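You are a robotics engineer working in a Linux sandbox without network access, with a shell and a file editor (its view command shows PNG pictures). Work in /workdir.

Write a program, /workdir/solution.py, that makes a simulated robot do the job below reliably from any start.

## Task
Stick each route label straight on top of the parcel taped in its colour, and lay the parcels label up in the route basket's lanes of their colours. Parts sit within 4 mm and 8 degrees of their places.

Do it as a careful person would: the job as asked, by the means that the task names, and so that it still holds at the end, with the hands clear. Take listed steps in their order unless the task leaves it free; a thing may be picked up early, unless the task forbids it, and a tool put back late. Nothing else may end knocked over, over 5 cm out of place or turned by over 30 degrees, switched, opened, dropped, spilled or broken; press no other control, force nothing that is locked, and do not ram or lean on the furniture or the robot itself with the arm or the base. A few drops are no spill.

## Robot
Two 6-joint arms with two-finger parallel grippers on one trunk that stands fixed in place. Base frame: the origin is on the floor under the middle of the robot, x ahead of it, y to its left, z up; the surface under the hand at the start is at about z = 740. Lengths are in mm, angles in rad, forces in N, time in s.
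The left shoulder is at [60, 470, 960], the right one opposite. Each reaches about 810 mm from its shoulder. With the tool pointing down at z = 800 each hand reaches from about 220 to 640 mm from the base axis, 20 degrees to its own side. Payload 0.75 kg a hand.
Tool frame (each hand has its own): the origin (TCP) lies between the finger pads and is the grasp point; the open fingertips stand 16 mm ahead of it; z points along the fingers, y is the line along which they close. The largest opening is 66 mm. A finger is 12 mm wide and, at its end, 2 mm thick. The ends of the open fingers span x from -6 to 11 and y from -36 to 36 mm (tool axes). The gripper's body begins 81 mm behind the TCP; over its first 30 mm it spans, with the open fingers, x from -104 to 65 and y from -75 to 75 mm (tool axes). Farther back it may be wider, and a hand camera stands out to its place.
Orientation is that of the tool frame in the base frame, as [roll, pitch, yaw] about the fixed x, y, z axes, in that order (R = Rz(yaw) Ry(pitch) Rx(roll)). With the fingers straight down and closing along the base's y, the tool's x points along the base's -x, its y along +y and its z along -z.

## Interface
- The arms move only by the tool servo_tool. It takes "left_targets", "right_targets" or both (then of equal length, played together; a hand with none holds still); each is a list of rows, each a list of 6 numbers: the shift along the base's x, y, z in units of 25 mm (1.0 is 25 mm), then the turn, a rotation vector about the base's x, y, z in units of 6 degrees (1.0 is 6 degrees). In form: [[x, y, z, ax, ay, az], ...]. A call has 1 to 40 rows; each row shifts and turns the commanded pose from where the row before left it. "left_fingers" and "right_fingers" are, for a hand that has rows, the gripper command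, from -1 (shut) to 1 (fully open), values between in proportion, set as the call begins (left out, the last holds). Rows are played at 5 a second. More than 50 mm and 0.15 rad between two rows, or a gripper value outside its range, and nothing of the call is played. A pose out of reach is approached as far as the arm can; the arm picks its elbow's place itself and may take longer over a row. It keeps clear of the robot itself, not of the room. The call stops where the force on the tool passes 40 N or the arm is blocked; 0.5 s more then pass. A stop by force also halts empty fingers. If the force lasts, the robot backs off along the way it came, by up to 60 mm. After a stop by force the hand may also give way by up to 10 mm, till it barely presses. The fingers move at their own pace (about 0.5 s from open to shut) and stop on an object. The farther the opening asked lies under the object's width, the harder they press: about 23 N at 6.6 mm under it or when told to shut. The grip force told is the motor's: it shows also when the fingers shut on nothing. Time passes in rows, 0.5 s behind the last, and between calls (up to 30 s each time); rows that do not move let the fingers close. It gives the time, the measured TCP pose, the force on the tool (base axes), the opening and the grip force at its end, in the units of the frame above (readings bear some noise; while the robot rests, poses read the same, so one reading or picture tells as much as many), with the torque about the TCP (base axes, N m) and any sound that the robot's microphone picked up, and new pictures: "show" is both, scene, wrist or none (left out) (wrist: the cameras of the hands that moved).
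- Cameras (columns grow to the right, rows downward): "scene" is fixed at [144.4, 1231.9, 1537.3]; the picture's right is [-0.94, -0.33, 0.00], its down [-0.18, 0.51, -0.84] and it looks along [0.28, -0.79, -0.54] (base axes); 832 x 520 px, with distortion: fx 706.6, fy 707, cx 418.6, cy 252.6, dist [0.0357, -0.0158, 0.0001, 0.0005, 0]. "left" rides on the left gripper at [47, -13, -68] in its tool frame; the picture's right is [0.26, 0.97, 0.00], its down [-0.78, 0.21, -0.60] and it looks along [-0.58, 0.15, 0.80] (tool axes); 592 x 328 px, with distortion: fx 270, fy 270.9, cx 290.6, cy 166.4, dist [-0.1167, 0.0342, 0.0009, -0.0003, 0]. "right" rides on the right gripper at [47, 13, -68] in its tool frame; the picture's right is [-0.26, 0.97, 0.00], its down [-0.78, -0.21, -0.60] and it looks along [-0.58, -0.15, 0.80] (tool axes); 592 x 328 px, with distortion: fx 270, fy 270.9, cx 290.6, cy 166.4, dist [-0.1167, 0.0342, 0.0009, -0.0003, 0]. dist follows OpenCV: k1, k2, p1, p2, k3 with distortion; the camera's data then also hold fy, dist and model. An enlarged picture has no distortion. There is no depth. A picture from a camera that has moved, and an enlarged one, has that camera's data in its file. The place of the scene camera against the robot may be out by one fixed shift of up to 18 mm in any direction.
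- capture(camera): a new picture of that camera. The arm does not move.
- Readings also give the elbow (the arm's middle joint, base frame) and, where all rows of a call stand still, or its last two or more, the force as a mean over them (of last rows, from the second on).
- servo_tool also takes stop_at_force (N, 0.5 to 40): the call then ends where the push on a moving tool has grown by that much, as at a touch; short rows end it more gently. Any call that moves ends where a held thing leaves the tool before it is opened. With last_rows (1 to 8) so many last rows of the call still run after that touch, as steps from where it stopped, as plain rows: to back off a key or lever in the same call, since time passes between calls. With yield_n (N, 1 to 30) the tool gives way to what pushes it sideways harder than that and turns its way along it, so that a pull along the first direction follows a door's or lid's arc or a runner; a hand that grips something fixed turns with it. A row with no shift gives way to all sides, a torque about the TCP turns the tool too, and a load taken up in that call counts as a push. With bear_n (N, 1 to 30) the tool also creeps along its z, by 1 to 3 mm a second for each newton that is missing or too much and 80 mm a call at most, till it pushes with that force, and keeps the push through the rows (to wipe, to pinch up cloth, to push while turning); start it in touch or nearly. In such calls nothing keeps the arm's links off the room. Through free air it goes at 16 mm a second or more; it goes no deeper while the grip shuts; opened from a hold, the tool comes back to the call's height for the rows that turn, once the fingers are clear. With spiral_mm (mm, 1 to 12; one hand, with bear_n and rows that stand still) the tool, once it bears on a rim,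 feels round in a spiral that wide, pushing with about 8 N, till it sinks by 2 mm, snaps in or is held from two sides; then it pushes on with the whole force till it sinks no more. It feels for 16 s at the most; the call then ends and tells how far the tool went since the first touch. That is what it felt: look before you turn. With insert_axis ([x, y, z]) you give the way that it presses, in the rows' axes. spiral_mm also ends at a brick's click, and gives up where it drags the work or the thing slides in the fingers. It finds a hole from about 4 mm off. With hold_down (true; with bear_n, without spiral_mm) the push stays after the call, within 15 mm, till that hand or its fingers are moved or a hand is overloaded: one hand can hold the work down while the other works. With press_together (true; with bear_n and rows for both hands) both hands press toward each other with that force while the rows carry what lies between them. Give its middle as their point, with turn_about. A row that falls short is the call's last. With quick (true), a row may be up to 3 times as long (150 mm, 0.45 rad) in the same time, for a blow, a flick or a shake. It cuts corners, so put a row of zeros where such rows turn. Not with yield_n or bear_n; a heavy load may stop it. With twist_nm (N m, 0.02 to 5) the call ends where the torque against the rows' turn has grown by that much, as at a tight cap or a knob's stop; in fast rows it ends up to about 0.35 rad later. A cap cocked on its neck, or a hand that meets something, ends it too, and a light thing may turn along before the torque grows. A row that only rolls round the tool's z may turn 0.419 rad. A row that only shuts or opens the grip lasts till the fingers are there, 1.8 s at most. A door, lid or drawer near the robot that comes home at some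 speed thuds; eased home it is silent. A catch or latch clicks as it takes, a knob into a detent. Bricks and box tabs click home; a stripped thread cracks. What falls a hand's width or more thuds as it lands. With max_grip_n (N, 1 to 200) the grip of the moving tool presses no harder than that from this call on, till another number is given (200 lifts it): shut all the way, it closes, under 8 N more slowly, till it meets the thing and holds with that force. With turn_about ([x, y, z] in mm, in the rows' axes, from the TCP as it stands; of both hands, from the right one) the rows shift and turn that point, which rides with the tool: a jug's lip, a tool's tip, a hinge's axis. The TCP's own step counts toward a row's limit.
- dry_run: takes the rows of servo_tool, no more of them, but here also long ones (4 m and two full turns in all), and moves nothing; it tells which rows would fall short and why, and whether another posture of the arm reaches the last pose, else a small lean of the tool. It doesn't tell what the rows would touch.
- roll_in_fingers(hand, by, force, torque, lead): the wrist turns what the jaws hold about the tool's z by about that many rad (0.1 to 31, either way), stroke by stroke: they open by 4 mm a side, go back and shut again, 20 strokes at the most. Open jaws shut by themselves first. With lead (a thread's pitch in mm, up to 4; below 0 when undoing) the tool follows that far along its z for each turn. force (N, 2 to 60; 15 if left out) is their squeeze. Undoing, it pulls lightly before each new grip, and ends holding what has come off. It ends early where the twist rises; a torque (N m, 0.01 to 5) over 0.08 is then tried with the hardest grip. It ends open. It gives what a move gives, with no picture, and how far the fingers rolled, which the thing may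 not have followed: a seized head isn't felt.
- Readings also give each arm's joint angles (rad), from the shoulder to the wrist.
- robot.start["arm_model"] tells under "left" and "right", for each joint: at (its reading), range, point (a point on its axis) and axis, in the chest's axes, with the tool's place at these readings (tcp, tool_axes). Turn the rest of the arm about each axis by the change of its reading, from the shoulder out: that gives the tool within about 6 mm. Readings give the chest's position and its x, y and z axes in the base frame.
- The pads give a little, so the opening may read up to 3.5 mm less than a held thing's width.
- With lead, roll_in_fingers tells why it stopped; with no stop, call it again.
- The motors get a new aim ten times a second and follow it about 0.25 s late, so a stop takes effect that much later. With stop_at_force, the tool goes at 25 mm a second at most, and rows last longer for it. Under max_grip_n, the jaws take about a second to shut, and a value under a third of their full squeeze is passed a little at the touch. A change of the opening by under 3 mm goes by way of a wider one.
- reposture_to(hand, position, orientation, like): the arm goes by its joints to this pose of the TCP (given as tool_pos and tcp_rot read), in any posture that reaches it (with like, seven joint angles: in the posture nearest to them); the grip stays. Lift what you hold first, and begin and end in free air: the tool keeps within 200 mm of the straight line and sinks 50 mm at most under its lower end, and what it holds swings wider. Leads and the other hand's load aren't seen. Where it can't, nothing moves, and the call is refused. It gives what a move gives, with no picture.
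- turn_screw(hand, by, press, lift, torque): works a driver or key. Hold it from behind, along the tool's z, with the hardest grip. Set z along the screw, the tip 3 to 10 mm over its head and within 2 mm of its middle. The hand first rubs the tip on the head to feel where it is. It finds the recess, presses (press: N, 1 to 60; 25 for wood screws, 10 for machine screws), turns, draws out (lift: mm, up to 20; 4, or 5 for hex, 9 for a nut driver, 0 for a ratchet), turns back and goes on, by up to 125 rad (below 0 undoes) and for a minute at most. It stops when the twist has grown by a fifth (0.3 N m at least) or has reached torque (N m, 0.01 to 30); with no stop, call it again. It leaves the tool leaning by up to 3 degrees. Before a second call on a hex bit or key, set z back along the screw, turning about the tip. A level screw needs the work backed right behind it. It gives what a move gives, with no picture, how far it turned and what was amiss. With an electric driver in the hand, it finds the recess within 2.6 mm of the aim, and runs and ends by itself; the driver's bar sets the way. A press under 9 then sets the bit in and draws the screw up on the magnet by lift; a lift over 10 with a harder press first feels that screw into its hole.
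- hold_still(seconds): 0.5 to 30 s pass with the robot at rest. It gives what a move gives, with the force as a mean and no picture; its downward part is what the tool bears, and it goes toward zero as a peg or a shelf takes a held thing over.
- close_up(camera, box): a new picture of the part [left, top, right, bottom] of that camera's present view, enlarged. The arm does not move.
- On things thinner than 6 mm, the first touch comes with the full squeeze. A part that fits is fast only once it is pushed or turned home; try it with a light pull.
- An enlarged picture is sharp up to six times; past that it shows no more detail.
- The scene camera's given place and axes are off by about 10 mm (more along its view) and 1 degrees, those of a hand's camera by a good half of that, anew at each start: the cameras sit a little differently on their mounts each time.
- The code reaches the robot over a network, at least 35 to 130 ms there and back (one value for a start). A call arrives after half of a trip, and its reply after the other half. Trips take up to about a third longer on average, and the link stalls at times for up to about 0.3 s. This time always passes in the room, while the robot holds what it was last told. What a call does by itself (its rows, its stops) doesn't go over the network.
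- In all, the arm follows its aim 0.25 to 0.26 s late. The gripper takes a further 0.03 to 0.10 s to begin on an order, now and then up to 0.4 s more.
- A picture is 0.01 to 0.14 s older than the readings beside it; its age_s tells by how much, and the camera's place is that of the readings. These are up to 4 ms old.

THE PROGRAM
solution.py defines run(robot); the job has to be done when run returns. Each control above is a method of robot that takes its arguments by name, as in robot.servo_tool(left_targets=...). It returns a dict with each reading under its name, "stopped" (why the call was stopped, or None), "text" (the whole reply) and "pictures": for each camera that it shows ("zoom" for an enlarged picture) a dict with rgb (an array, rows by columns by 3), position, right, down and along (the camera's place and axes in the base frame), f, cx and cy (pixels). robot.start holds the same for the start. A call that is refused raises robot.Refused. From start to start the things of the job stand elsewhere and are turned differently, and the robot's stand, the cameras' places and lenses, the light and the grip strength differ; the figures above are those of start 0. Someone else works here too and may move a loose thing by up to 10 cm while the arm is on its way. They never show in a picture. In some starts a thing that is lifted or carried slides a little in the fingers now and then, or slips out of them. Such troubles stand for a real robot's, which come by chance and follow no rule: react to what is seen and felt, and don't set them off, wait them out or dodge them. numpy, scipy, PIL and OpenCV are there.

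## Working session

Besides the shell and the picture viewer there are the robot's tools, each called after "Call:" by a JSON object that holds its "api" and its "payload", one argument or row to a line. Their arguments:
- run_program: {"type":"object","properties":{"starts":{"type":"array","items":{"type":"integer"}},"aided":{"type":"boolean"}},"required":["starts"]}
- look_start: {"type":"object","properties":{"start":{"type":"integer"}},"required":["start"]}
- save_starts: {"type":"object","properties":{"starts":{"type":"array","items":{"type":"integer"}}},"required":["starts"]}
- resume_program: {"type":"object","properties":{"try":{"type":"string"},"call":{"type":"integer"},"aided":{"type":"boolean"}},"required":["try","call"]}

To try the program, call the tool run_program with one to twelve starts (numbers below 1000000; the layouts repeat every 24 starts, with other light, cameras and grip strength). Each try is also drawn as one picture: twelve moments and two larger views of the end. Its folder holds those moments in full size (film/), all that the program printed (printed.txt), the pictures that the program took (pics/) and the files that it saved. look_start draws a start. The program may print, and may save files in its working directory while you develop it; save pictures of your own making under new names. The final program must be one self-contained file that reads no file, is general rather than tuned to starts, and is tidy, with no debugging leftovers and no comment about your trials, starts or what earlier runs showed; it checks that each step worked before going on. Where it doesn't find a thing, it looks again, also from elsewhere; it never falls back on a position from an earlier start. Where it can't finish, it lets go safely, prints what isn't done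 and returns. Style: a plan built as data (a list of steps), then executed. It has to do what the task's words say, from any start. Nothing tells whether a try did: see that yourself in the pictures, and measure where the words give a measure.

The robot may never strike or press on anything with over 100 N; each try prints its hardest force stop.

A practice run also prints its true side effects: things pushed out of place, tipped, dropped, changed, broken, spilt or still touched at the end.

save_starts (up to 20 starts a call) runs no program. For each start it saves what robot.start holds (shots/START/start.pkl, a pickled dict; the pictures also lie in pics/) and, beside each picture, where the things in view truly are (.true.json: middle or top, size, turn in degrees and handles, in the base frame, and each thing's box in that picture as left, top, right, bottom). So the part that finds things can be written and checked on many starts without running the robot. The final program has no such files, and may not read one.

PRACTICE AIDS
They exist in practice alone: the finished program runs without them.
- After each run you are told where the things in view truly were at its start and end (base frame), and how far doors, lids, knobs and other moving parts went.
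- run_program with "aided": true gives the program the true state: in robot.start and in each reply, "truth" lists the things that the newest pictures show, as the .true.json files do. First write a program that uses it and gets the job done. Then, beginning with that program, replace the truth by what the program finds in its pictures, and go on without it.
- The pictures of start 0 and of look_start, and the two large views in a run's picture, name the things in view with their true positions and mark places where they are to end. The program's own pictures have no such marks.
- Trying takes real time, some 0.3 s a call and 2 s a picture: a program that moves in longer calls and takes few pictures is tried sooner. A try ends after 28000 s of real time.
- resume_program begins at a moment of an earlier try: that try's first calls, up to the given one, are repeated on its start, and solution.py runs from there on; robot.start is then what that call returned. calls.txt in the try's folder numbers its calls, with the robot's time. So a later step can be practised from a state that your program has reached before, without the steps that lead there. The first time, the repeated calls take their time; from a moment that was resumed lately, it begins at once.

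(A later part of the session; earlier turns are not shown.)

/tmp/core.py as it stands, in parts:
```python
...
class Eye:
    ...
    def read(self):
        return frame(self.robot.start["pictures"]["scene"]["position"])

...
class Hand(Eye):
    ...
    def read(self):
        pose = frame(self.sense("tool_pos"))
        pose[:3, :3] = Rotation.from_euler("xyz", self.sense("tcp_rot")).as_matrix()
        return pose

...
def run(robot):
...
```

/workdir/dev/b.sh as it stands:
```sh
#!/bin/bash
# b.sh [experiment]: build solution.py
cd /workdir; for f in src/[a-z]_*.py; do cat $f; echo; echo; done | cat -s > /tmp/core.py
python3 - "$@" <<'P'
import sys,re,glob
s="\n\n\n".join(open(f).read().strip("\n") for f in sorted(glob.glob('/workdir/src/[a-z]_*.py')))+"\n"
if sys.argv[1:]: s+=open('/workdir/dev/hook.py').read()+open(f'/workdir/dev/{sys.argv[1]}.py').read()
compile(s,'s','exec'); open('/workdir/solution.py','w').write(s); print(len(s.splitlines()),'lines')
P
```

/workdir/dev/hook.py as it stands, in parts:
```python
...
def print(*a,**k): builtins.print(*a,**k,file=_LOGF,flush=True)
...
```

```bash
cd /workdir; python3 -c "
import json
for s in (148,149):
    t=json.load(open(f'shots/{s}/pics/000_scene.true.json'))
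    t=t if isinstance(t,list) else t.get('things',t)
    for x in t:
        if 'basket' in str(x): print(s,x)
"; for d in runs/046_*; do echo $d scene: $(ls $d/pics | grep -c 'scene.png') zoom: $(ls $d/pics | grep -c 'zoom.png') calls: $(wc -l < $d/calls.txt); done; for d in runs/045_*; do echo $d scene: $(ls $d/pics | grep -c 'scene.png') zoom: $(ls $d/pics | grep -c 'zoom.png') calls: $(wc -l < $d/calls.txt) troubles: $(grep -ci 'trouble' $d/log.txt); done; cat dev/m.py; cat dev/hook.py | head -80; cat dev/x5.py
```

```text
148 {'name': 'route basket', 'centre': [559.0, 297.0, 787.0], 'size': [400.0, 156.0, 94.0], 'yaw': 71.0, 'tilt': 0, 'foot_top_z': [740.0, 834.0], 'box': [283, 236, 470, 408]}
149 {'name': 'route basket', 'centre': [611.0, 295.0, 787.0], 'size': [400.0, 156.0, 94.0], 'yaw': -93.0, 'tilt': 0, 'foot_top_z': [740.0, 834.0], 'box': [226, 204, 390, 375]}
runs/046_start144 scene: 9 zoom: 0 calls: 714
runs/046_start145 scene: 7 zoom: 1 calls: 643
runs/046_start146 scene: 7 zoom: 3 calls: 730
runs/046_start147 scene: 9 zoom: 0 calls: 688
runs/046_start148 scene: 9 zoom: 1 calls: 759
runs/046_start149 scene: 7 zoom: 0 calls: 666
runs/046_start150 scene: 7 zoom: 0 calls: 672
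runs/046_start151 scene: 12 zoom: 4 calls: 773
runs/046_start152 scene: 7 zoom: 1 calls: 681
runs/046_start153 scene: 7 zoom: 3 calls: 679
runs/046_start154 scene: 7 zoom: 3 calls: 738
runs/046_start155 scene: 10 zoom: 2 calls: 810
runs/045_start119 scene: 11 zoom: 0 calls: 669 troubles: 2
runs/045_start120 scene: 9 zoom: 1 calls: 745 troubles: 1
runs/045_start122 scene: 9 zoom: 3 calls: 722 troubles: 1
runs/045_start124 scene: 9 zoom: 2 calls: 763 troubles: 2
runs/045_start126 scene: 7 zoom: 0 calls: 678 troubles: 0
runs/045_start129 scene: 10 zoom: 1 calls: 700 troubles: 2
runs/045_start130 scene: 7 zoom: 4 calls: 700 troubles: 0
runs/045_start132 scene: 7 zoom: 0 calls: 694 troubles: 0
runs/045_start134 scene: 8 zoom: 1 calls: 705 troubles: 1
runs/045_start136 scene: 7 zoom: 1 calls: 758 troubles: 0
runs/045_start137 scene: 9 zoom: 3 calls: 779 troubles: 2
runs/045_start140 scene: 9 zoom: 0 calls: 735 troubles: 1
"montage: m.py out cols scale files..."
import sys
from PIL import Image,ImageDraw
out,cols,w=sys.argv[1],int(sys.argv[2]),int(sys.argv[3]); fs=sys.argv[4:]
ims=[Image.open(f).convert('RGB') for f in fs]
ims=[m.resize((w,int(m.height*w/m.width)),Image.LANCZOS) for m in ims]
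h=max(m.height for m in ims); rows=(len(ims)+cols-1)//cols
W=Image.new('RGB',(cols*w,rows*h))
for i,(m,f) in enumerate(zip(ims,fs)):
    ImageDraw.Draw(m).text((3,3),f.split('/')[-1],fill=(255,255,0)); W.paste(m,((i%cols)*w,(i//cols)*h))
W.save('/workdir/tmp/'+out+'.png')


# ======================= dev hook
import pickle, time, traceback
np.set_printoptions(precision=1, suppress=True, linewidth=200)
LOG=[]; TRUTH={}; NPIC=[0]
def draw(view,things,k=1.5,gamma=.75,reach=2):
    im=cv2.resize(view.rgb,None,fx=k,fy=k,interpolation=cv2.INTER_CUBIC); im=np.uint8(255*(im/255)**gamma)
    cs,_=cv2.findContours(view.hidden,cv2.RETR_LIST,cv2.CHAIN_APPROX_SIMPLE); cv2.drawContours(im,[np.int32(c*k) for c in cs],-1,(0,255,255),1)
    for t in things:
        P,ac,_,sc,off=find_edges(view,t,things,reach)
        if not len(P): continue
        for u,o,s in zip(view.project(P)[0],off,sc):
            c=(255,0,0) if np.isnan(o) else (0,255,0) if abs(o)<2.5*np.hypot(.35,.5/s) else (255,0,255)
            cv2.circle(im,tuple(np.int32(((u+.5)*k-.5)*16)),16,c,-1,cv2.LINE_AA,4)
    return im
class Spy:
    def __init__(s,r): s.r=r; s.start=r.start; s.Refused=r.Refused; s.note(r.start); s.n=0
    def note(s,rep):
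        for t in rep.get('truth') or []: TRUTH[t['name']]=t
    def __getattr__(s,n):
        f=getattr(s.r,n)
        def g(**k):
            rep=f(**k); s.note(rep); s.n+=1; s.last=rep
            if rep.get('stopped'): print('   [stop]',s.n,rep['stopped'][:150])
            return rep
        return g
def tp(name):
    n={'basket':'route basket','dispenser':'label dispenser'}.get(name,name+'-taped parcel' if name in PARCELS else name)
    t=TRUTH.get(n)
    if t is None: return None
    T=planar(*t['centre'],t['yaw']+90)
    return T@frame((-35,0,0)) if name=='dispenser' else T
_view=Eye.view; NV=[0]; _DUMP=open('looks.pkl','wb')
def view_(self,part=None):
    v=_view(self,part); NV[0]+=1; b=self.bench
    td=lambda t: None if t is None else {k:(x.astype(np.float32) if k=='edges' else x) for k,x in t.__dict__.items()}
    import zlib
    pickle.dump(zlib.compress(pickle.dumps(dict(n=NV[0],L=NPIC[0]+1,eye=self.name,part=part,view={k:x for k,x in v.__dict__.items() if k not in('rgb','image')},
        things={n:td(t) for n,t in b.things.items()},anchored=b.anchored,reading={k:x for k,x in b.reading.items() if k not in('pictures','truth','text')},truth=dict(TRUTH),
        eyes={e.name:dict(error=e.error,lens=e.lens,doubt=e.doubt,grasp=getattr(e,'grasp',None),sure_at=getattr(e,'sure_at',None),errors=getattr(e,'errors',None),turning=getattr(e,'turning',None),load=td(e.load)) for e in (b.scene,*b.hands)},job={k:getattr(b,k) for k in ('stuck','swing','known_bench','missing','taken_from','station','slot')},scene_at=b.robot.start['pictures']['scene']['position']))),_DUMP); _DUMP.flush()
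    return v
Eye.view=view_
_look=Bench.look; SEEN=[[]]; _reg=Bench.register
def reg_(self,e,v):
    r=_reg(self,e,v); SEEN[0]=r[0]; return r
Bench.register=reg_
def look(self,eye,*names,**k):
    e0=eye.error.copy(); r=_look(self,eye,*names,**k); v=self.last_view; NPIC[0]+=1
    ts=list(self.things.values())+[h.load for h in self.hands if h.load and h.load.name not in PARCELS and 0]
    cv2.imwrite(f'L{NPIC[0]:03d}_{eye.name}.jpg',draw(v,ts,k=1.5 if eye.name!='scene' else 1.1)[...,::-1])
    print(f' L{NPIC[0]} c{self.robot.n} {eye.name} missed {r} err {eye.error}',' '.join(f'{t.name[:3]}:{t.found}/{t.sought}~{t.match:.2f}' for t in ts if t.name in names or t in SEEN[0]))
    return r
Bench.look=look
def report(job):
    out=[]
    for n,t in job.things.items():
        T=tp(n)
        if T is not None: d=t.at-T[:3,3]; out.append(f'{n[:3]}({d[0]:.0f},{d[1]:.0f},{wrap(yaw_of(t.pose)-yaw_of(T),180 if n in PARCELS else 360):.1f})')
    print(' map-truth',' '.join(out))
_ml=Job.measure_label; _mk=make_label; LAST=[None]
def make_label(*a,**k): LAST.append(_mk(*a,**k)); return LAST[-1]
def ml(self,view,colour,*a):
    LAST.clear()
    if view is not self.last_view: NPIC[0]+=1; print(f' L{NPIC[0]} c{self.robot.n}',end='')
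    try:
        p=_ml(self,view,colour,*a); t=self.things[colour]; print(f'   label on parcel {p[:2,3]} {yaw_of(p):.1f} m{LAST[0].found}/{LAST[0].sought} p{t.found}/{t.sought}',end=' '); return p
    finally:
        if LAST: cv2.imwrite(f'L{NPIC[0]:03d}_label.jpg',draw(view,[LAST[0],self.things[colour]])[...,::-1])
        print('true',rel_label(colour))
Job.measure_label=ml
def rel_label(c):
    a,b=tp(c),tp(c+' route label')
    if a is None or b is None: return None
    p=inverse(a)@b
    if abs(yaw_of(p))>90: p=planar(0,0,0,180)@p
    return np.r_[p[:2,3],p[2,3]-PARCELS[c][2]/2,yaw_of(p)]
def rel_lane(c):
    a,b=tp('basket'),tp(c)
    if a is None or b is None: return None
_run=run
def brief(c):
    a,b=rel_label(c),rel_lane(c)
    return c[:3]+('' if a is None or abs(a).max()>40 else ' L%.0f,%.0f,%.0f'%tuple(a[[0,1,3]]))+('' if b is None or abs(b[:2]).max()>40 else ' P%.0f,%.0f,%.0f'%(*b[:2],wrap(b[3],180)))
def run(robot):
    try: _run(Spy(robot))
    except Exception: print(traceback.format_exc()); say(traceback.format_exc()[-400:])
    for t in TROUBLES[:5]: say(t)
    say('wall',round(time.time()-T0),*map(brief,PARCELS))
```

```bash
cd /workdir; for s in 144 147 148 151 155; do echo $s: $(ls runs/046_start$s/pics | grep -E 'scene.png|zoom.png' | sed 's/.png//' | tr '\n' ' '); done; for s in 145 146 149 150 152 153 154; do echo $s: $(ls runs/046_start$s/pics | grep -E 'scene.png|zoom.png' | sed 's/.png//' | tr '\n' ' '); done; cat runs/046_start148/pics/005_*.json | head -c 900; grep -hi trouble runs/045_*/log.txt | cut -c1-140
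```

```text
144: 000_scene 003_scene 010_scene 171_scene 320_scene 331_scene 332_scene 465_scene 597_scene
147: 000_scene 003_scene 007_scene 155_scene 296_scene 434_scene 459_scene 460_scene 594_scene
148: 000_scene 003_scene 009_zoom 016_scene 178_scene 247_scene 248_scene 354_scene 509_scene 651_scene
151: 000_scene 003_scene 010_zoom 011_zoom 012_zoom 021_scene 037_scene 038_scene 179_scene 216_scene 365_scene 495_scene 615_scene 638_scene 642_zoom 674_scene
155: 000_scene 003_scene 007_scene 023_scene 028_zoom 029_zoom 030_scene 196_scene 240_scene 390_scene 519_scene 697_scene
145: 000_scene 003_scene 009_zoom 014_scene 161_scene 295_scene 421_scene 554_scene
146: 000_scene 003_scene 010_zoom 011_zoom 012_zoom 023_scene 171_scene 337_scene 472_scene 607_scene
149: 000_scene 003_scene 010_scene 164_scene 298_scene 427_scene 566_scene
150: 000_scene 003_scene 007_scene 155_scene 295_scene 431_scene 573_scene
152: 000_scene 003_scene 009_zoom 013_scene 162_scene 294_scene 430_scene 568_scene
153: 000_scene 003_scene 009_zoom 010_zoom 011_zoom 022_scene 184_scene 322_scene 453_scene 581_scene
154: 000_scene 003_scene 010_zoom 011_zoom 012_zoom 033_scene 188_scene 341_scene 492_scene 636_scene
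!! fetch yellow Trouble('the yellow has been moved') 
!! fetch yellow Trouble('the yellow has been moved') 
!! stick green Trouble('the green has been moved') 
!! fetch green Trouble('the green parcel slipped out') 
!! file purple Trouble('the purple parcel slipped out') 
!! file green Trouble('the green parcel slipped out') 
!! file yellow Trouble('the yellow parcel slipped out') 
!! fetch orange Trouble('the orange parcel slipped out') 
!! file orange Trouble('the left camera does not see the orange where it was') 
!! file orange Trouble('the orange parcel slipped out') 
!! file green Trouble('the green parcel slipped out') 
!! stick green Trouble('the green parcel is no longer under its label') cat: 'runs/046_start148/pics/005_*.json': No such file or directory
```

```bash
cd /workdir; python3 - <<'P'
import glob,os,subprocess
ev=[(144,331),(147,459),(148,247),(151,37),(151,216),(151,638),(155,23),(155,240)]
for part,evs in (('a',ev[:4]),('b',ev[4:])):
    fs=[]
    for s,n in evs:
        ps=sorted(glob.glob(f'runs/046_start{s}/pics/*.png'))
        i=[int(os.path.basename(p)[:3]) for p in ps].index(n)
        fs+=ps[i-3:i+1]
        calls=open(f'runs/046_start{s}/calls.txt').read().splitlines()
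        print(s,n,[os.path.basename(p) for p in ps[i-3:i+2]])
    subprocess.run(['python3','dev/m.py','ev'+part,'4','440',*fs])
P
```

```text
144 331 ['319_left.png', '320_scene.png', '323_left.png', '331_scene.png', '332_scene.png']
147 459 ['434_scene.png', '441_left.png', '444_left.png', '459_scene.png', '460_scene.png']
148 247 ['222_right.png', '230_right.png', '234_left.png', '247_scene.png', '248_scene.png']
151 37 ['021_scene.png', '025_left.png', '028_left.png', '037_scene.png', '038_scene.png']
151 216 ['207_left.png', '209_left.png', '215_left.png', '216_scene.png', '223_left.png']
151 638 ['621_left.png', '624_left.png', '627_left.png', '638_scene.png', '642_zoom.png']
155 23 ['007_scene.png', '011_left.png', '014_left.png', '023_scene.png', '028_zoom.png']
155 240 ['228_left.png', '230_left.png', '239_left.png', '240_scene.png', '245_left.png']
```

View /workdir/tmp/eva.png

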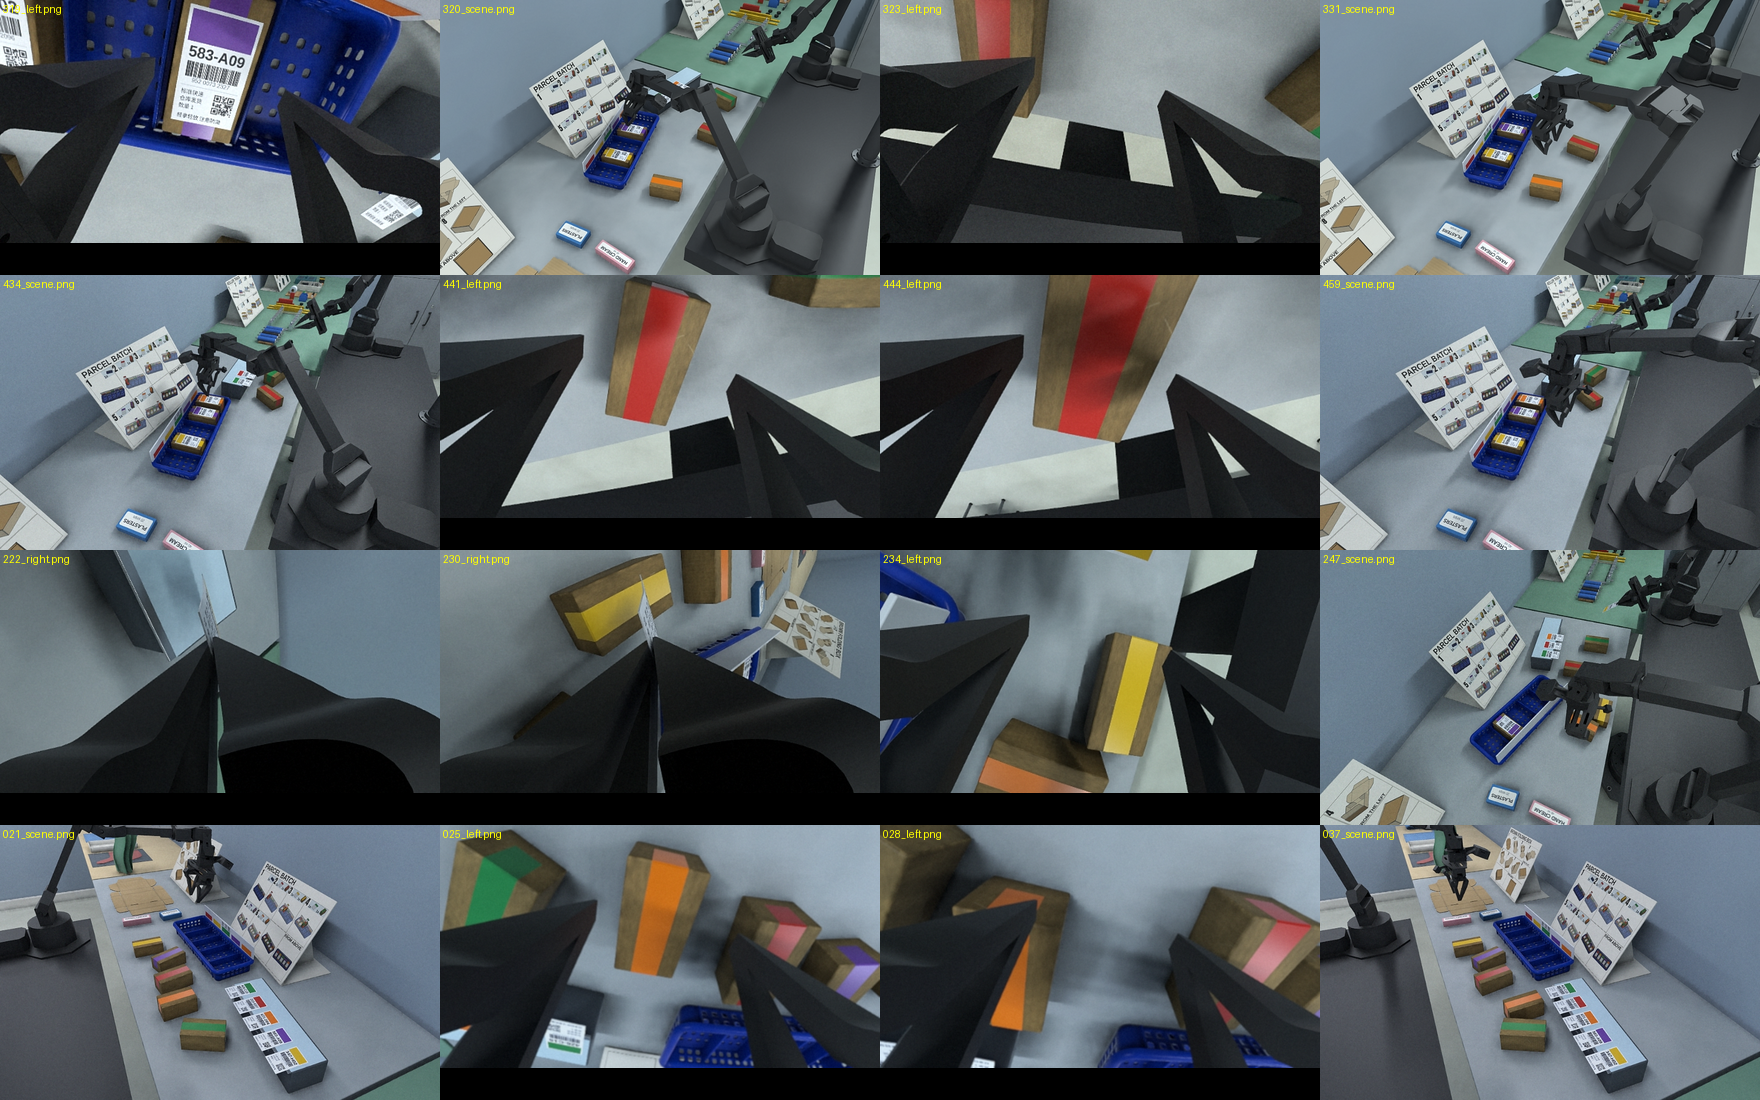

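View /workdir/tmp/evb.png

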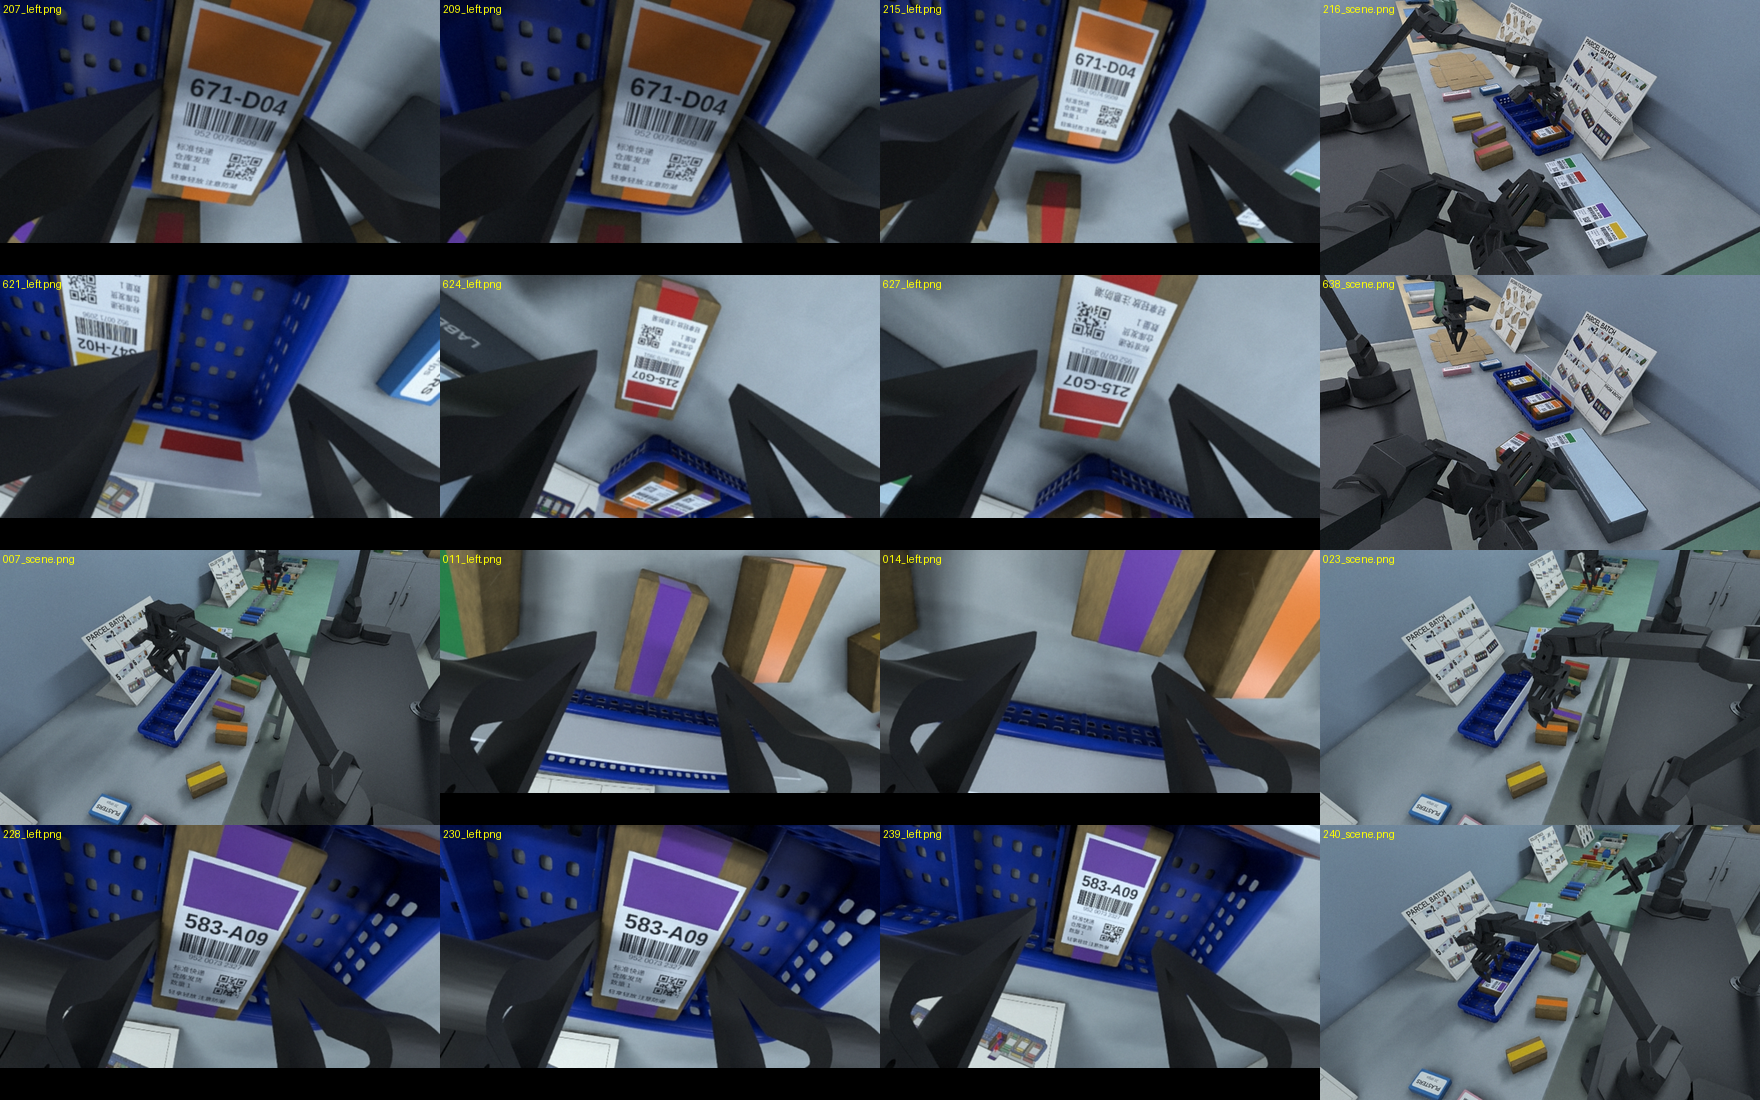

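```bash
cd /workdir; python3 - <<'P'
import glob,os,subprocess
ev=[(151,179),(151,615),(155,196)]
fs=[]
for s,n in ev:
    ps=sorted(glob.glob(f'runs/046_start{s}/pics/*.png'))
    i=[int(os.path.basename(p)[:3]) for p in ps].index(n)
    fs+=ps[i-3:i+2]
    print(s,n,[os.path.basename(p) for p in ps[i-3:i+3]])
subprocess.run(['python3','dev/m.py','evc','5','380',*fs])
P
for e in "147 444 461" "151 160 181" "151 597 617" "151 627 640" "155 178 198"; do set -- $e; echo == $1; sed -n "$2,$3p" runs/046_start$1/calls.txt | tr '\n' ';'; echo; done
```

```text
151 179 ['157_left.png', '160_left.png', '163_left.png', '179_scene.png', '183_left.png', '185_left.png']
151 615 ['598_left.png', '601_left.png', '604_left.png', '615_scene.png', '619_left.png', '621_left.png']
155 196 ['184_left.png', '186_left.png', '190_left.png', '196_scene.png', '200_left.png', '203_left.png']
== 147
444 598.6 s capture;445 600.2 s servo_tool;446 600.3 s capture;447 601.5 s servo_tool;448 603.3 s servo_tool;449 604.6 s servo_tool;450 604.7 s capture;451 608.2 s servo_tool;452 609.2 s servo_tool;453 612.3 s servo_tool;454 613.0 s servo_tool;455 613.1 s capture;456 615.0 s servo_tool;457 615.7 s servo_tool;458 616.5 s servo_tool;459 616.5 s capture;460 617.9 s servo_tool;461 618.7 s servo_tool;
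== 151
160 245.5 s capture;161 246.4 s servo_tool;162 248.7 s servo_tool;163 248.8 s capture;164 250.2 s servo_tool;165 251.4 s servo_tool;166 252.2 s servo_tool;167 252.3 s capture;168 253.9 s servo_tool;169 255.3 s servo_tool;170 256.5 s servo_tool;171 258.1 s servo_tool;172 260.6 s servo_tool;173 261.6 s servo_tool;174 262.6 s servo_tool;175 262.7 s capture;176 264.1 s servo_tool;177 265.1 s servo_tool;178 265.2 s capture;179 266.3 s servo_tool;180 266.4 s capture;181 268.1 s servo_tool;
== 151
597 819.4 s close_up;598 820.5 s servo_tool;599 826.2 s servo_tool;600 827.2 s servo_tool;601 827.3 s capture;602 828.7 s servo_tool;603 828.8 s capture;604 829.8 s servo_tool;605 834.4 s servo_tool;606 834.5 s capture;607 835.8 s servo_tool;608 837.0 s servo_tool;609 837.1 s capture;610 838.6 s servo_tool;611 840.0 s servo_tool;612 841.2 s servo_tool;613 842.8 s servo_tool;614 847.4 s servo_tool;615 848.6 s servo_tool;616 849.6 s servo_tool;617 849.7 s capture;
== 151
627 858.5 s capture;628 858.8 s capture;629 864.8 s servo_tool;630 870.6 s servo_tool;631 870.6 s capture;632 871.8 s servo_tool;633 873.0 s servo_tool;634 873.1 s capture;635 875.4 s servo_tool;636 876.8 s servo_tool;637 878.2 s servo_tool;638 879.4 s servo_tool;639 885.3 s servo_tool;640 886.3 s servo_tool;
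== 155
178 270.9 s servo_tool;179 272.1 s servo_tool;180 277.9 s servo_tool;181 278.0 s capture;182 279.4 s servo_tool;183 280.6 s servo_tool;184 281.4 s servo_tool;185 281.4 s capture;186 282.9 s servo_tool;187 283.6 s servo_tool;188 285.0 s servo_tool;189 286.1 s servo_tool;190 287.7 s servo_tool;191 293.7 s servo_tool;192 294.8 s servo_tool;193 295.8 s servo_tool;194 295.8 s capture;195 297.1 s servo_tool;196 297.8 s servo_tool;197 298.6 s servo_tool;198 298.7 s capture;
```

View /workdir/tmp/evc.png

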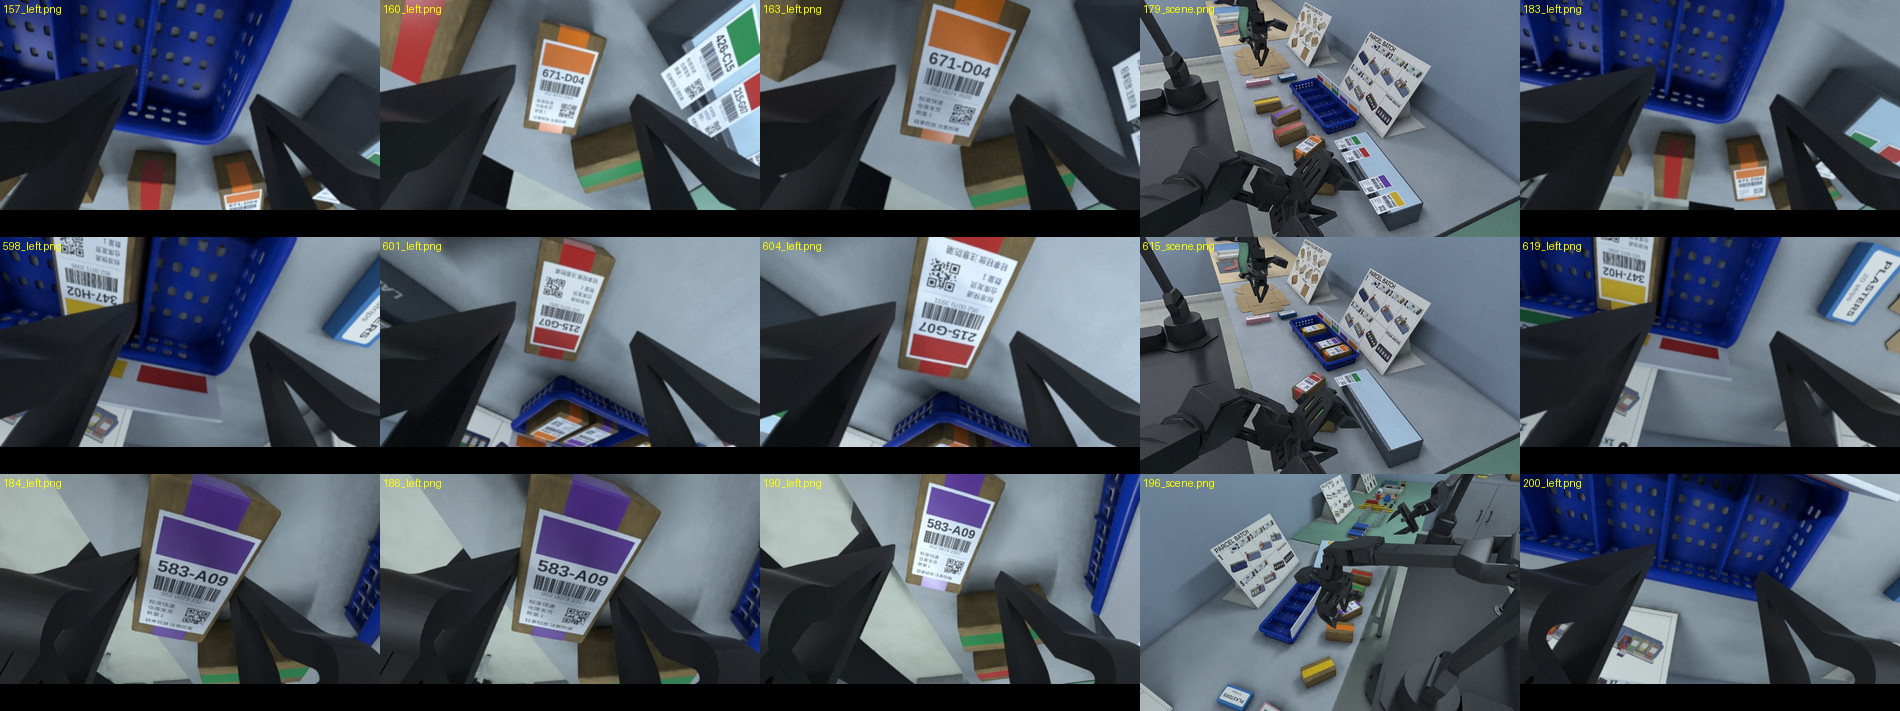

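```bash
cd /workdir; python3 - <<'P'
import glob,os
for s,ns in ((147,[459]),(151,[179,615,638]),(155,[196])):
    ps=[os.path.basename(p) for p in sorted(glob.glob(f'runs/046_start{s}/pics/*.png'))][3:]
    calls=[l.split() for l in open(f'runs/046_start{s}/calls.txt')]
    k=0
    for c in calls:
        if c[3] in('capture','close_up'): c.append(ps[k]); k+=1
    for n in ns:
        i=next(i for i,c in enumerate(calls) if len(c)>4 and int(c[4][:3])==n)
        print(s,n,'; '.join(f"{c[0]} {float(c[1])-float(p[1]):.1f}s {c[4][:-4] if len(c)>4 else c[3][:5]}" for p,c in zip(calls[i-(40 if s==155 else 20):],calls[i-(39 if s==155 else 19):i+1])))
P
```

```text
147 459 401 0.7s servo; 402 0.8s servo; 403 0.0s 441_left; 404 1.1s servo; 405 1.1s servo; 406 0.1s 444_left; 407 1.4s servo; 408 0.7s servo; 409 1.4s servo; 410 1.2s servo; 411 1.3s servo; 412 1.0s servo; 413 0.8s servo; 414 1.6s servo; 415 0.9s servo; 416 1.2s servo; 417 1.0s servo; 418 2.9s repos; 419 0.8s servo; 420 0.0s 459_scene
151 179 135 1.0s servo; 136 2.2s servo; 137 0.1s 160_left; 138 1.4s servo; 139 1.2s servo; 140 0.1s 163_left; 141 2.4s servo; 142 1.6s servo; 143 1.4s servo; 144 1.5s servo; 145 0.7s servo; 146 1.2s servo; 147 1.2s servo; 148 1.0s servo; 149 1.2s servo; 150 0.8s servo; 151 1.0s servo; 152 2.3s repos; 153 0.8s servo; 154 0.1s 179_scene
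151 615 551 0.8s servo; 552 0.1s 596_left; 553 1.4s servo; 554 0.1s 598_left; 555 0.9s servo; 556 4.6s servo; 557 0.1s 601_left; 558 1.0s servo; 559 1.0s servo; 560 0.1s 604_left; 561 1.7s servo; 562 1.4s servo; 563 2.2s servo; 564 1.0s servo; 565 1.2s servo; 566 1.2s servo; 567 1.0s servo; 568 1.2s servo; 569 3.6s servo; 570 0.2s 615_scene
151 638 574 0.1s 619_left; 575 1.4s servo; 576 0.1s 621_left; 577 0.9s servo; 578 4.6s servo; 579 0.1s 624_left; 580 1.5s servo; 581 1.2s servo; 582 0.0s 627_left; 583 1.5s servo; 584 1.4s servo; 585 1.2s servo; 586 1.4s servo; 587 1.0s servo; 588 0.9s servo; 589 1.1s servo; 590 1.1s servo; 591 0.8s servo; 592 3.6s servo; 593 0.1s 638_scene
155 196 131 5.8s servo; 132 0.1s 154_left; 133 0.9s servo; 134 1.3s servo; 135 0.7s servo; 136 0.1s 159_left; 137 1.4s servo; 138 1.4s servo; 139 1.2s servo; 140 1.5s servo; 141 5.9s servo; 142 1.0s servo; 143 0.7s servo; 144 1.0s servo; 145 0.7s servo; 146 1.0s servo; 147 0.1s 171_left; 148 1.2s servo; 149 1.4s servo; 150 0.9s servo; 151 5.9s servo; 152 1.1s servo; 153 0.8s servo; 154 0.9s servo; 155 0.1s 180_left; 156 1.2s servo; 157 0.1s 182_left; 158 1.0s servo; 159 0.0s 184_left; 160 1.8s servo; 161 0.0s 186_left; 162 1.4s servo; 163 1.8s servo; 164 1.3s servo; 165 0.1s 190_left; 166 0.9s servo; 167 0.9s servo; 168 1.2s servo; 169 5.8s servo; 170 0.1s 196_scene
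```

```bash
cd /workdir; p=runs/046_start155/pics; python3 dev/m.py evd 3 592 $p/154_left.png $p/159_left.png $p/171_left.png $p/180_left.png $p/182_left.png $p/190_left.png; ls $p | grep png | sed -n 40,60p | tr '\n' ' '
```

```text
150_left.png 154_left.png 159_left.png 171_left.png 180_left.png 182_left.png 184_left.png 186_left.png 190_left.png 196_scene.png 200_left.png 203_left.png 208_left.png 212_left.png 222_left.png 226_left.png 228_left.png 230_left.png 239_left.png 240_scene.png 245_left.png 
```

View /workdir/tmp/evd.png

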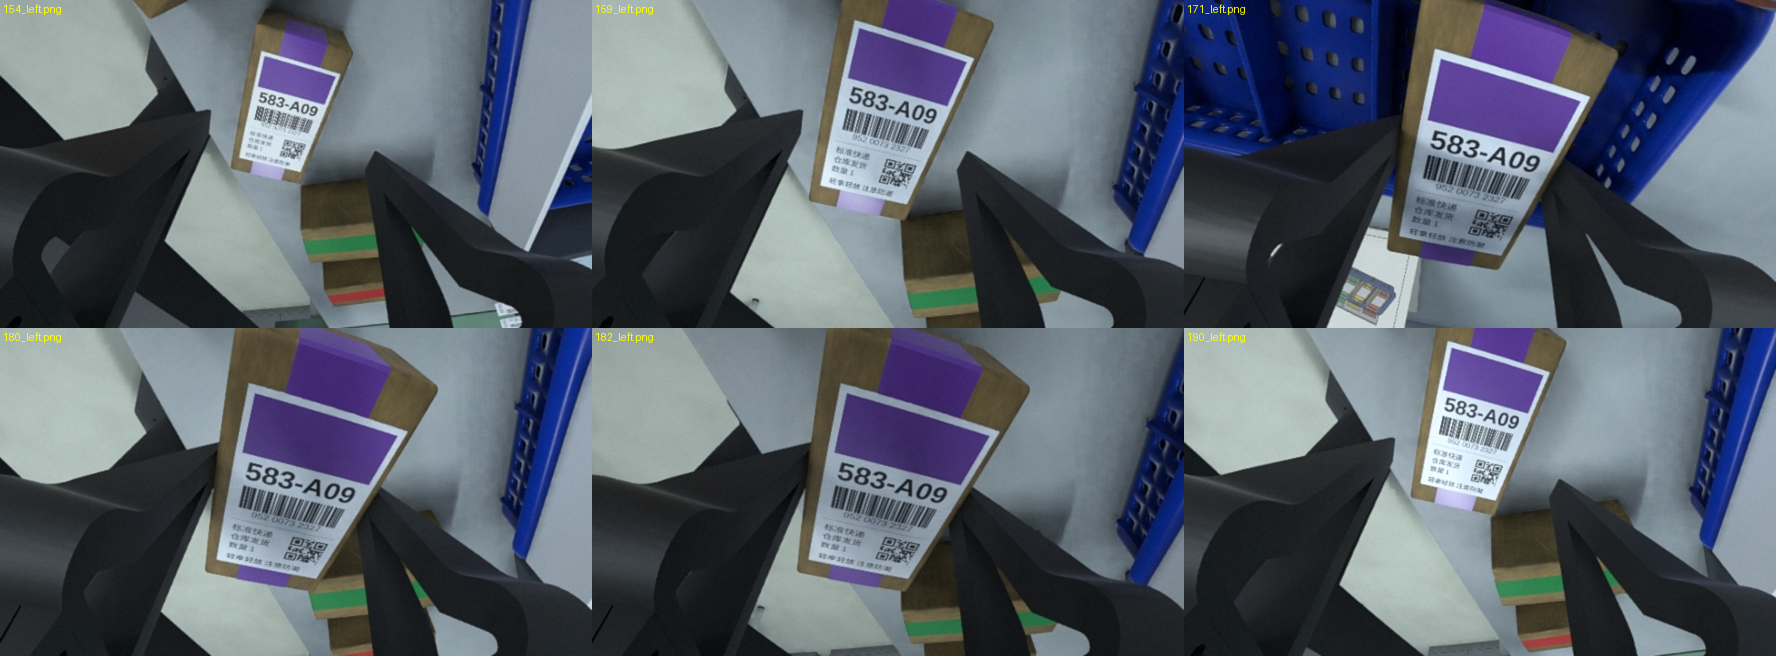

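```bash
cd /workdir; cat > solution.py <<'E'
def run(robot):
    s = robot.start
    print({k: s[k] for k in ("stopped", "left_tool_pos", "left_tcp_rot", "left_wrist_force", "left_width", "left_joint angles") if k in s})
E
```

```text
(no output)
```

Call:
{"api": "resume_program", "payload": {
  "try": "046_start155",
  "call": 147,
  "aided": true
}}

```text
start 155: the program ran to its end; ended at 232 s after 0 calls; force stops 0; side effects: purple parcel is still touched; picture: runs/048_start155/film.png
truly, at the start (base frame, mm): route basket middle [573.0, 210.0, 787.0], turned 92.0 degrees; red-taped parcel middle [387.0, -98.0, 765.0], turned 92.0 degrees; red route label middle [567.0, -123.0, 815.0], turned -73.0 degrees; yellow-taped parcel middle [362.0, 463.0, 761.0], turned -41.0 degrees; yellow route label middle [620.0, -298.0, 815.0], turned -73.0 degrees; green-taped parcel middle [393.0, 28.0, 768.0], turned 84.0 degrees; green route label middle [550.0, -65.0, 815.0], turned -73.0 degrees; purple-taped parcel middle [404.0, 190.0, 763.0], turned -90.0 degrees; purple route label middle [602.0, -240.0, 815.0], turned -73.0 degrees; orange-taped parcel middle [356.0, 284.0, 766.0], turned -74.0 degrees; orange route label middle [585.0, -181.0, 815.0], turned -73.0 degrees; label dispenser middle [618.0, -171.0, 777.0], turned -73.0 degrees
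truly, at the end (base frame, mm): route basket middle [573.0, 210.0, 787.0], turned 92.0 degrees; red-taped parcel middle [387.0, -98.0, 765.0], turned 92.0 degrees; red route label middle [567.0, -123.0, 815.0], turned -73.0 degrees; yellow-taped parcel middle [362.0, 463.0, 761.0], turned -41.0 degrees; yellow route label middle [620.0, -298.0, 815.0], turned -73.0 degrees; green-taped parcel middle [393.0, 28.0, 768.0], turned 84.0 degrees; purple-taped parcel middle [575.0, 304.0, 806.0], turned 88.0 degrees; purple route label middle [575.0, 306.0, 829.0], turned 88.0 degrees; orange-taped parcel middle [356.0, 284.0, 766.0], turned -74.0 degrees; orange route label middle [585.0, -181.0, 815.0], turned -73.0 degrees; plaster box middle [555.0, 630.0, 751.0], turned 5.0 degrees; leaflet middle [851.0, 85.0, 873.0], turned -86.0 degrees; hand cream box middle [405.0, 630.0, 753.0], turned -5.0 degrees; label dispenser middle [618.0, -171.0, 777.0], turned -73.0 degrees; track roller middle [575.0, -585.0, 762.0], turned 90.0 degrees
truly, parts that move: brown folding box inner wall turns from 90 (shut) to 0 (open) degrees: -0 at the start, -0 to -0 on the way, -0 at the end; brown folding box left front ear turns from 90 (shut) to 0 (open) degrees: -0 at the start, -0 to -0 on the way, -0 at the end; brown folding box left side turns from 90 (shut) to 0 (open) degrees: -0 at the start, -0 to -0 on the way, -0 at the end
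{'stopped': None, 'left_tool_pos': [572.9, 304.6, 827.9], 'left_tcp_rot': [-3.133, 0.056, 3.065], 'left_wrist_force': [-10.3, 3.9, 0.8], 'left_width': 54.4, 'left_joint angles': [0.314, 0.754, 0.0, 1.194, -0.005, 1.138, 0.239]}
```

Call:
{"api": "resume_program", "payload": {
  "try": "046_start155",
  "call": 148,
  "aided": true
}}

```text
start 155: the program ran to its end; ended at 234 s after 0 calls; force stops 0; side effects: purple parcel is still touched; picture: runs/049_start155/film.png
truly, at the start (base frame, mm): route basket middle [573.0, 210.0, 787.0], turned 92.0 degrees; red-taped parcel middle [387.0, -98.0, 765.0], turned 92.0 degrees; red route label middle [567.0, -123.0, 815.0], turned -73.0 degrees; yellow-taped parcel middle [362.0, 463.0, 761.0], turned -41.0 degrees; yellow route label middle [620.0, -298.0, 815.0], turned -73.0 degrees; green-taped parcel middle [393.0, 28.0, 768.0], turned 84.0 degrees; green route label middle [550.0, -65.0, 815.0], turned -73.0 degrees; purple-taped parcel middle [404.0, 190.0, 763.0], turned -90.0 degrees; purple route label middle [602.0, -240.0, 815.0], turned -73.0 degrees; orange-taped parcel middle [356.0, 284.0, 766.0], turned -74.0 degrees; orange route label middle [585.0, -181.0, 815.0], turned -73.0 degrees; label dispenser middle [618.0, -171.0, 777.0], turned -73.0 degrees
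truly, at the end (base frame, mm): route basket middle [573.0, 210.0, 787.0], turned 92.0 degrees; red-taped parcel middle [387.0, -98.0, 765.0], turned 92.0 degrees; red route label middle [567.0, -123.0, 815.0], turned -73.0 degrees; yellow-taped parcel middle [362.0, 463.0, 761.0], turned -41.0 degrees; yellow route label middle [620.0, -298.0, 815.0], turned -73.0 degrees; green-taped parcel middle [393.0, 28.0, 768.0], turned 84.0 degrees; purple-taped parcel middle [577.0, 305.0, 794.0], turned 89.0 degrees; purple route label middle [578.0, 307.0, 817.0], turned 88.0 degrees; orange-taped parcel middle [356.0, 284.0, 766.0], turned -74.0 degrees; orange route label middle [585.0, -181.0, 815.0], turned -73.0 degrees; plaster box middle [555.0, 630.0, 751.0], turned 5.0 degrees; leaflet middle [851.0, 85.0, 873.0], turned -86.0 degrees; hand cream box middle [405.0, 630.0, 753.0], turned -5.0 degrees; label dispenser middle [618.0, -171.0, 777.0], turned -73.0 degrees; track roller middle [575.0, -585.0, 762.0], turned 90.0 degrees
{'stopped': None, 'left_tool_pos': [575.5, 305.4, 815.6], 'left_tcp_rot': [-3.135, 0.078, 3.068], 'left_wrist_force': [0.9, -0.2, 16.1], 'left_width': 54.4, 'left_joint angles': [0.314, 0.766, 0.0, 1.216, -0.014, 1.082, 0.246]}
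```

```bash
cd /workdir; dev/b.sh; cmp solution.py tmp/solution_046.py && echo restored
```

```text
1858 lines
restored
```

```bash
cd /workdir; dev/b.sh x5; cat dev/rp.py
```

```text
1995 lines
"replay looks of a run offline"
import glob,json,pickle,sys,zlib,os,time
exec(open('/workdir/dev/dbg.py').read())
for f in sorted(glob.glob('/workdir/src/[e-z]_*.py')): exec(open(f).read())
def looks(run):
    run=glob.glob(f'/workdir/runs/{run}*')[0]; out=[]
    pics=[p for p in sorted(glob.glob(run+'/pics/*.png'),key=lambda p:int(os.path.basename(p).split('_')[0])) if not os.path.basename(p).startswith('000_')]
    with open(run+'/looks.pkl','rb') as f:
        while True:
            try: d=pickle.loads(zlib.decompress(pickle.load(f)))
            except EOFError: break
            d['pic']=pics[d['n']-1] if d['n']<=len(pics) else None; out.append(d)
    return {d['L']:d for d in out}
def mk(d):
    if d is None: return None
    t=Thing.__new__(Thing); t.__dict__.update(d); t.edges=t.edges.astype(float); return t
class FR: pass
def restore(d):
    r=FR(); r.start={'pictures':{'scene':{'position':d['scene_at']}}}
    job=Job(r); job.reading=d['reading']; job.anchored=d['anchored']; job.things={n:mk(t) for n,t in d['things'].items()}
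    for e in (job.scene,*job.hands):
        for k,x in d['eyes'][e.name].items(): setattr(e,k,copy.copy(x))
        e.load=mk(e.load)
        if e.load and e.load.name in job.things: e.load=job.things[e.load.name]
    eye={e.name:e for e in (job.scene,*job.hands)}[d['eye']]
    def view(part=None):
        v=View.__new__(View); v.__dict__.update(copy.deepcopy(d['view'])); v.rgb=cv2.imread(d['pic'])[...,::-1].copy(); v.image=cv2.GaussianBlur(features(v.rgb),(0,0),0.8); return v
    eye.view=view
    return job,eye
def tp(d,name):
    n={'basket':'route basket','dispenser':'label dispenser'}.get(name,name+'-taped parcel' if name in PARCELS else name)
    t=d['truth'].get(n)
    return None if t is None else planar(*t['centre'],t['yaw']+90)
```

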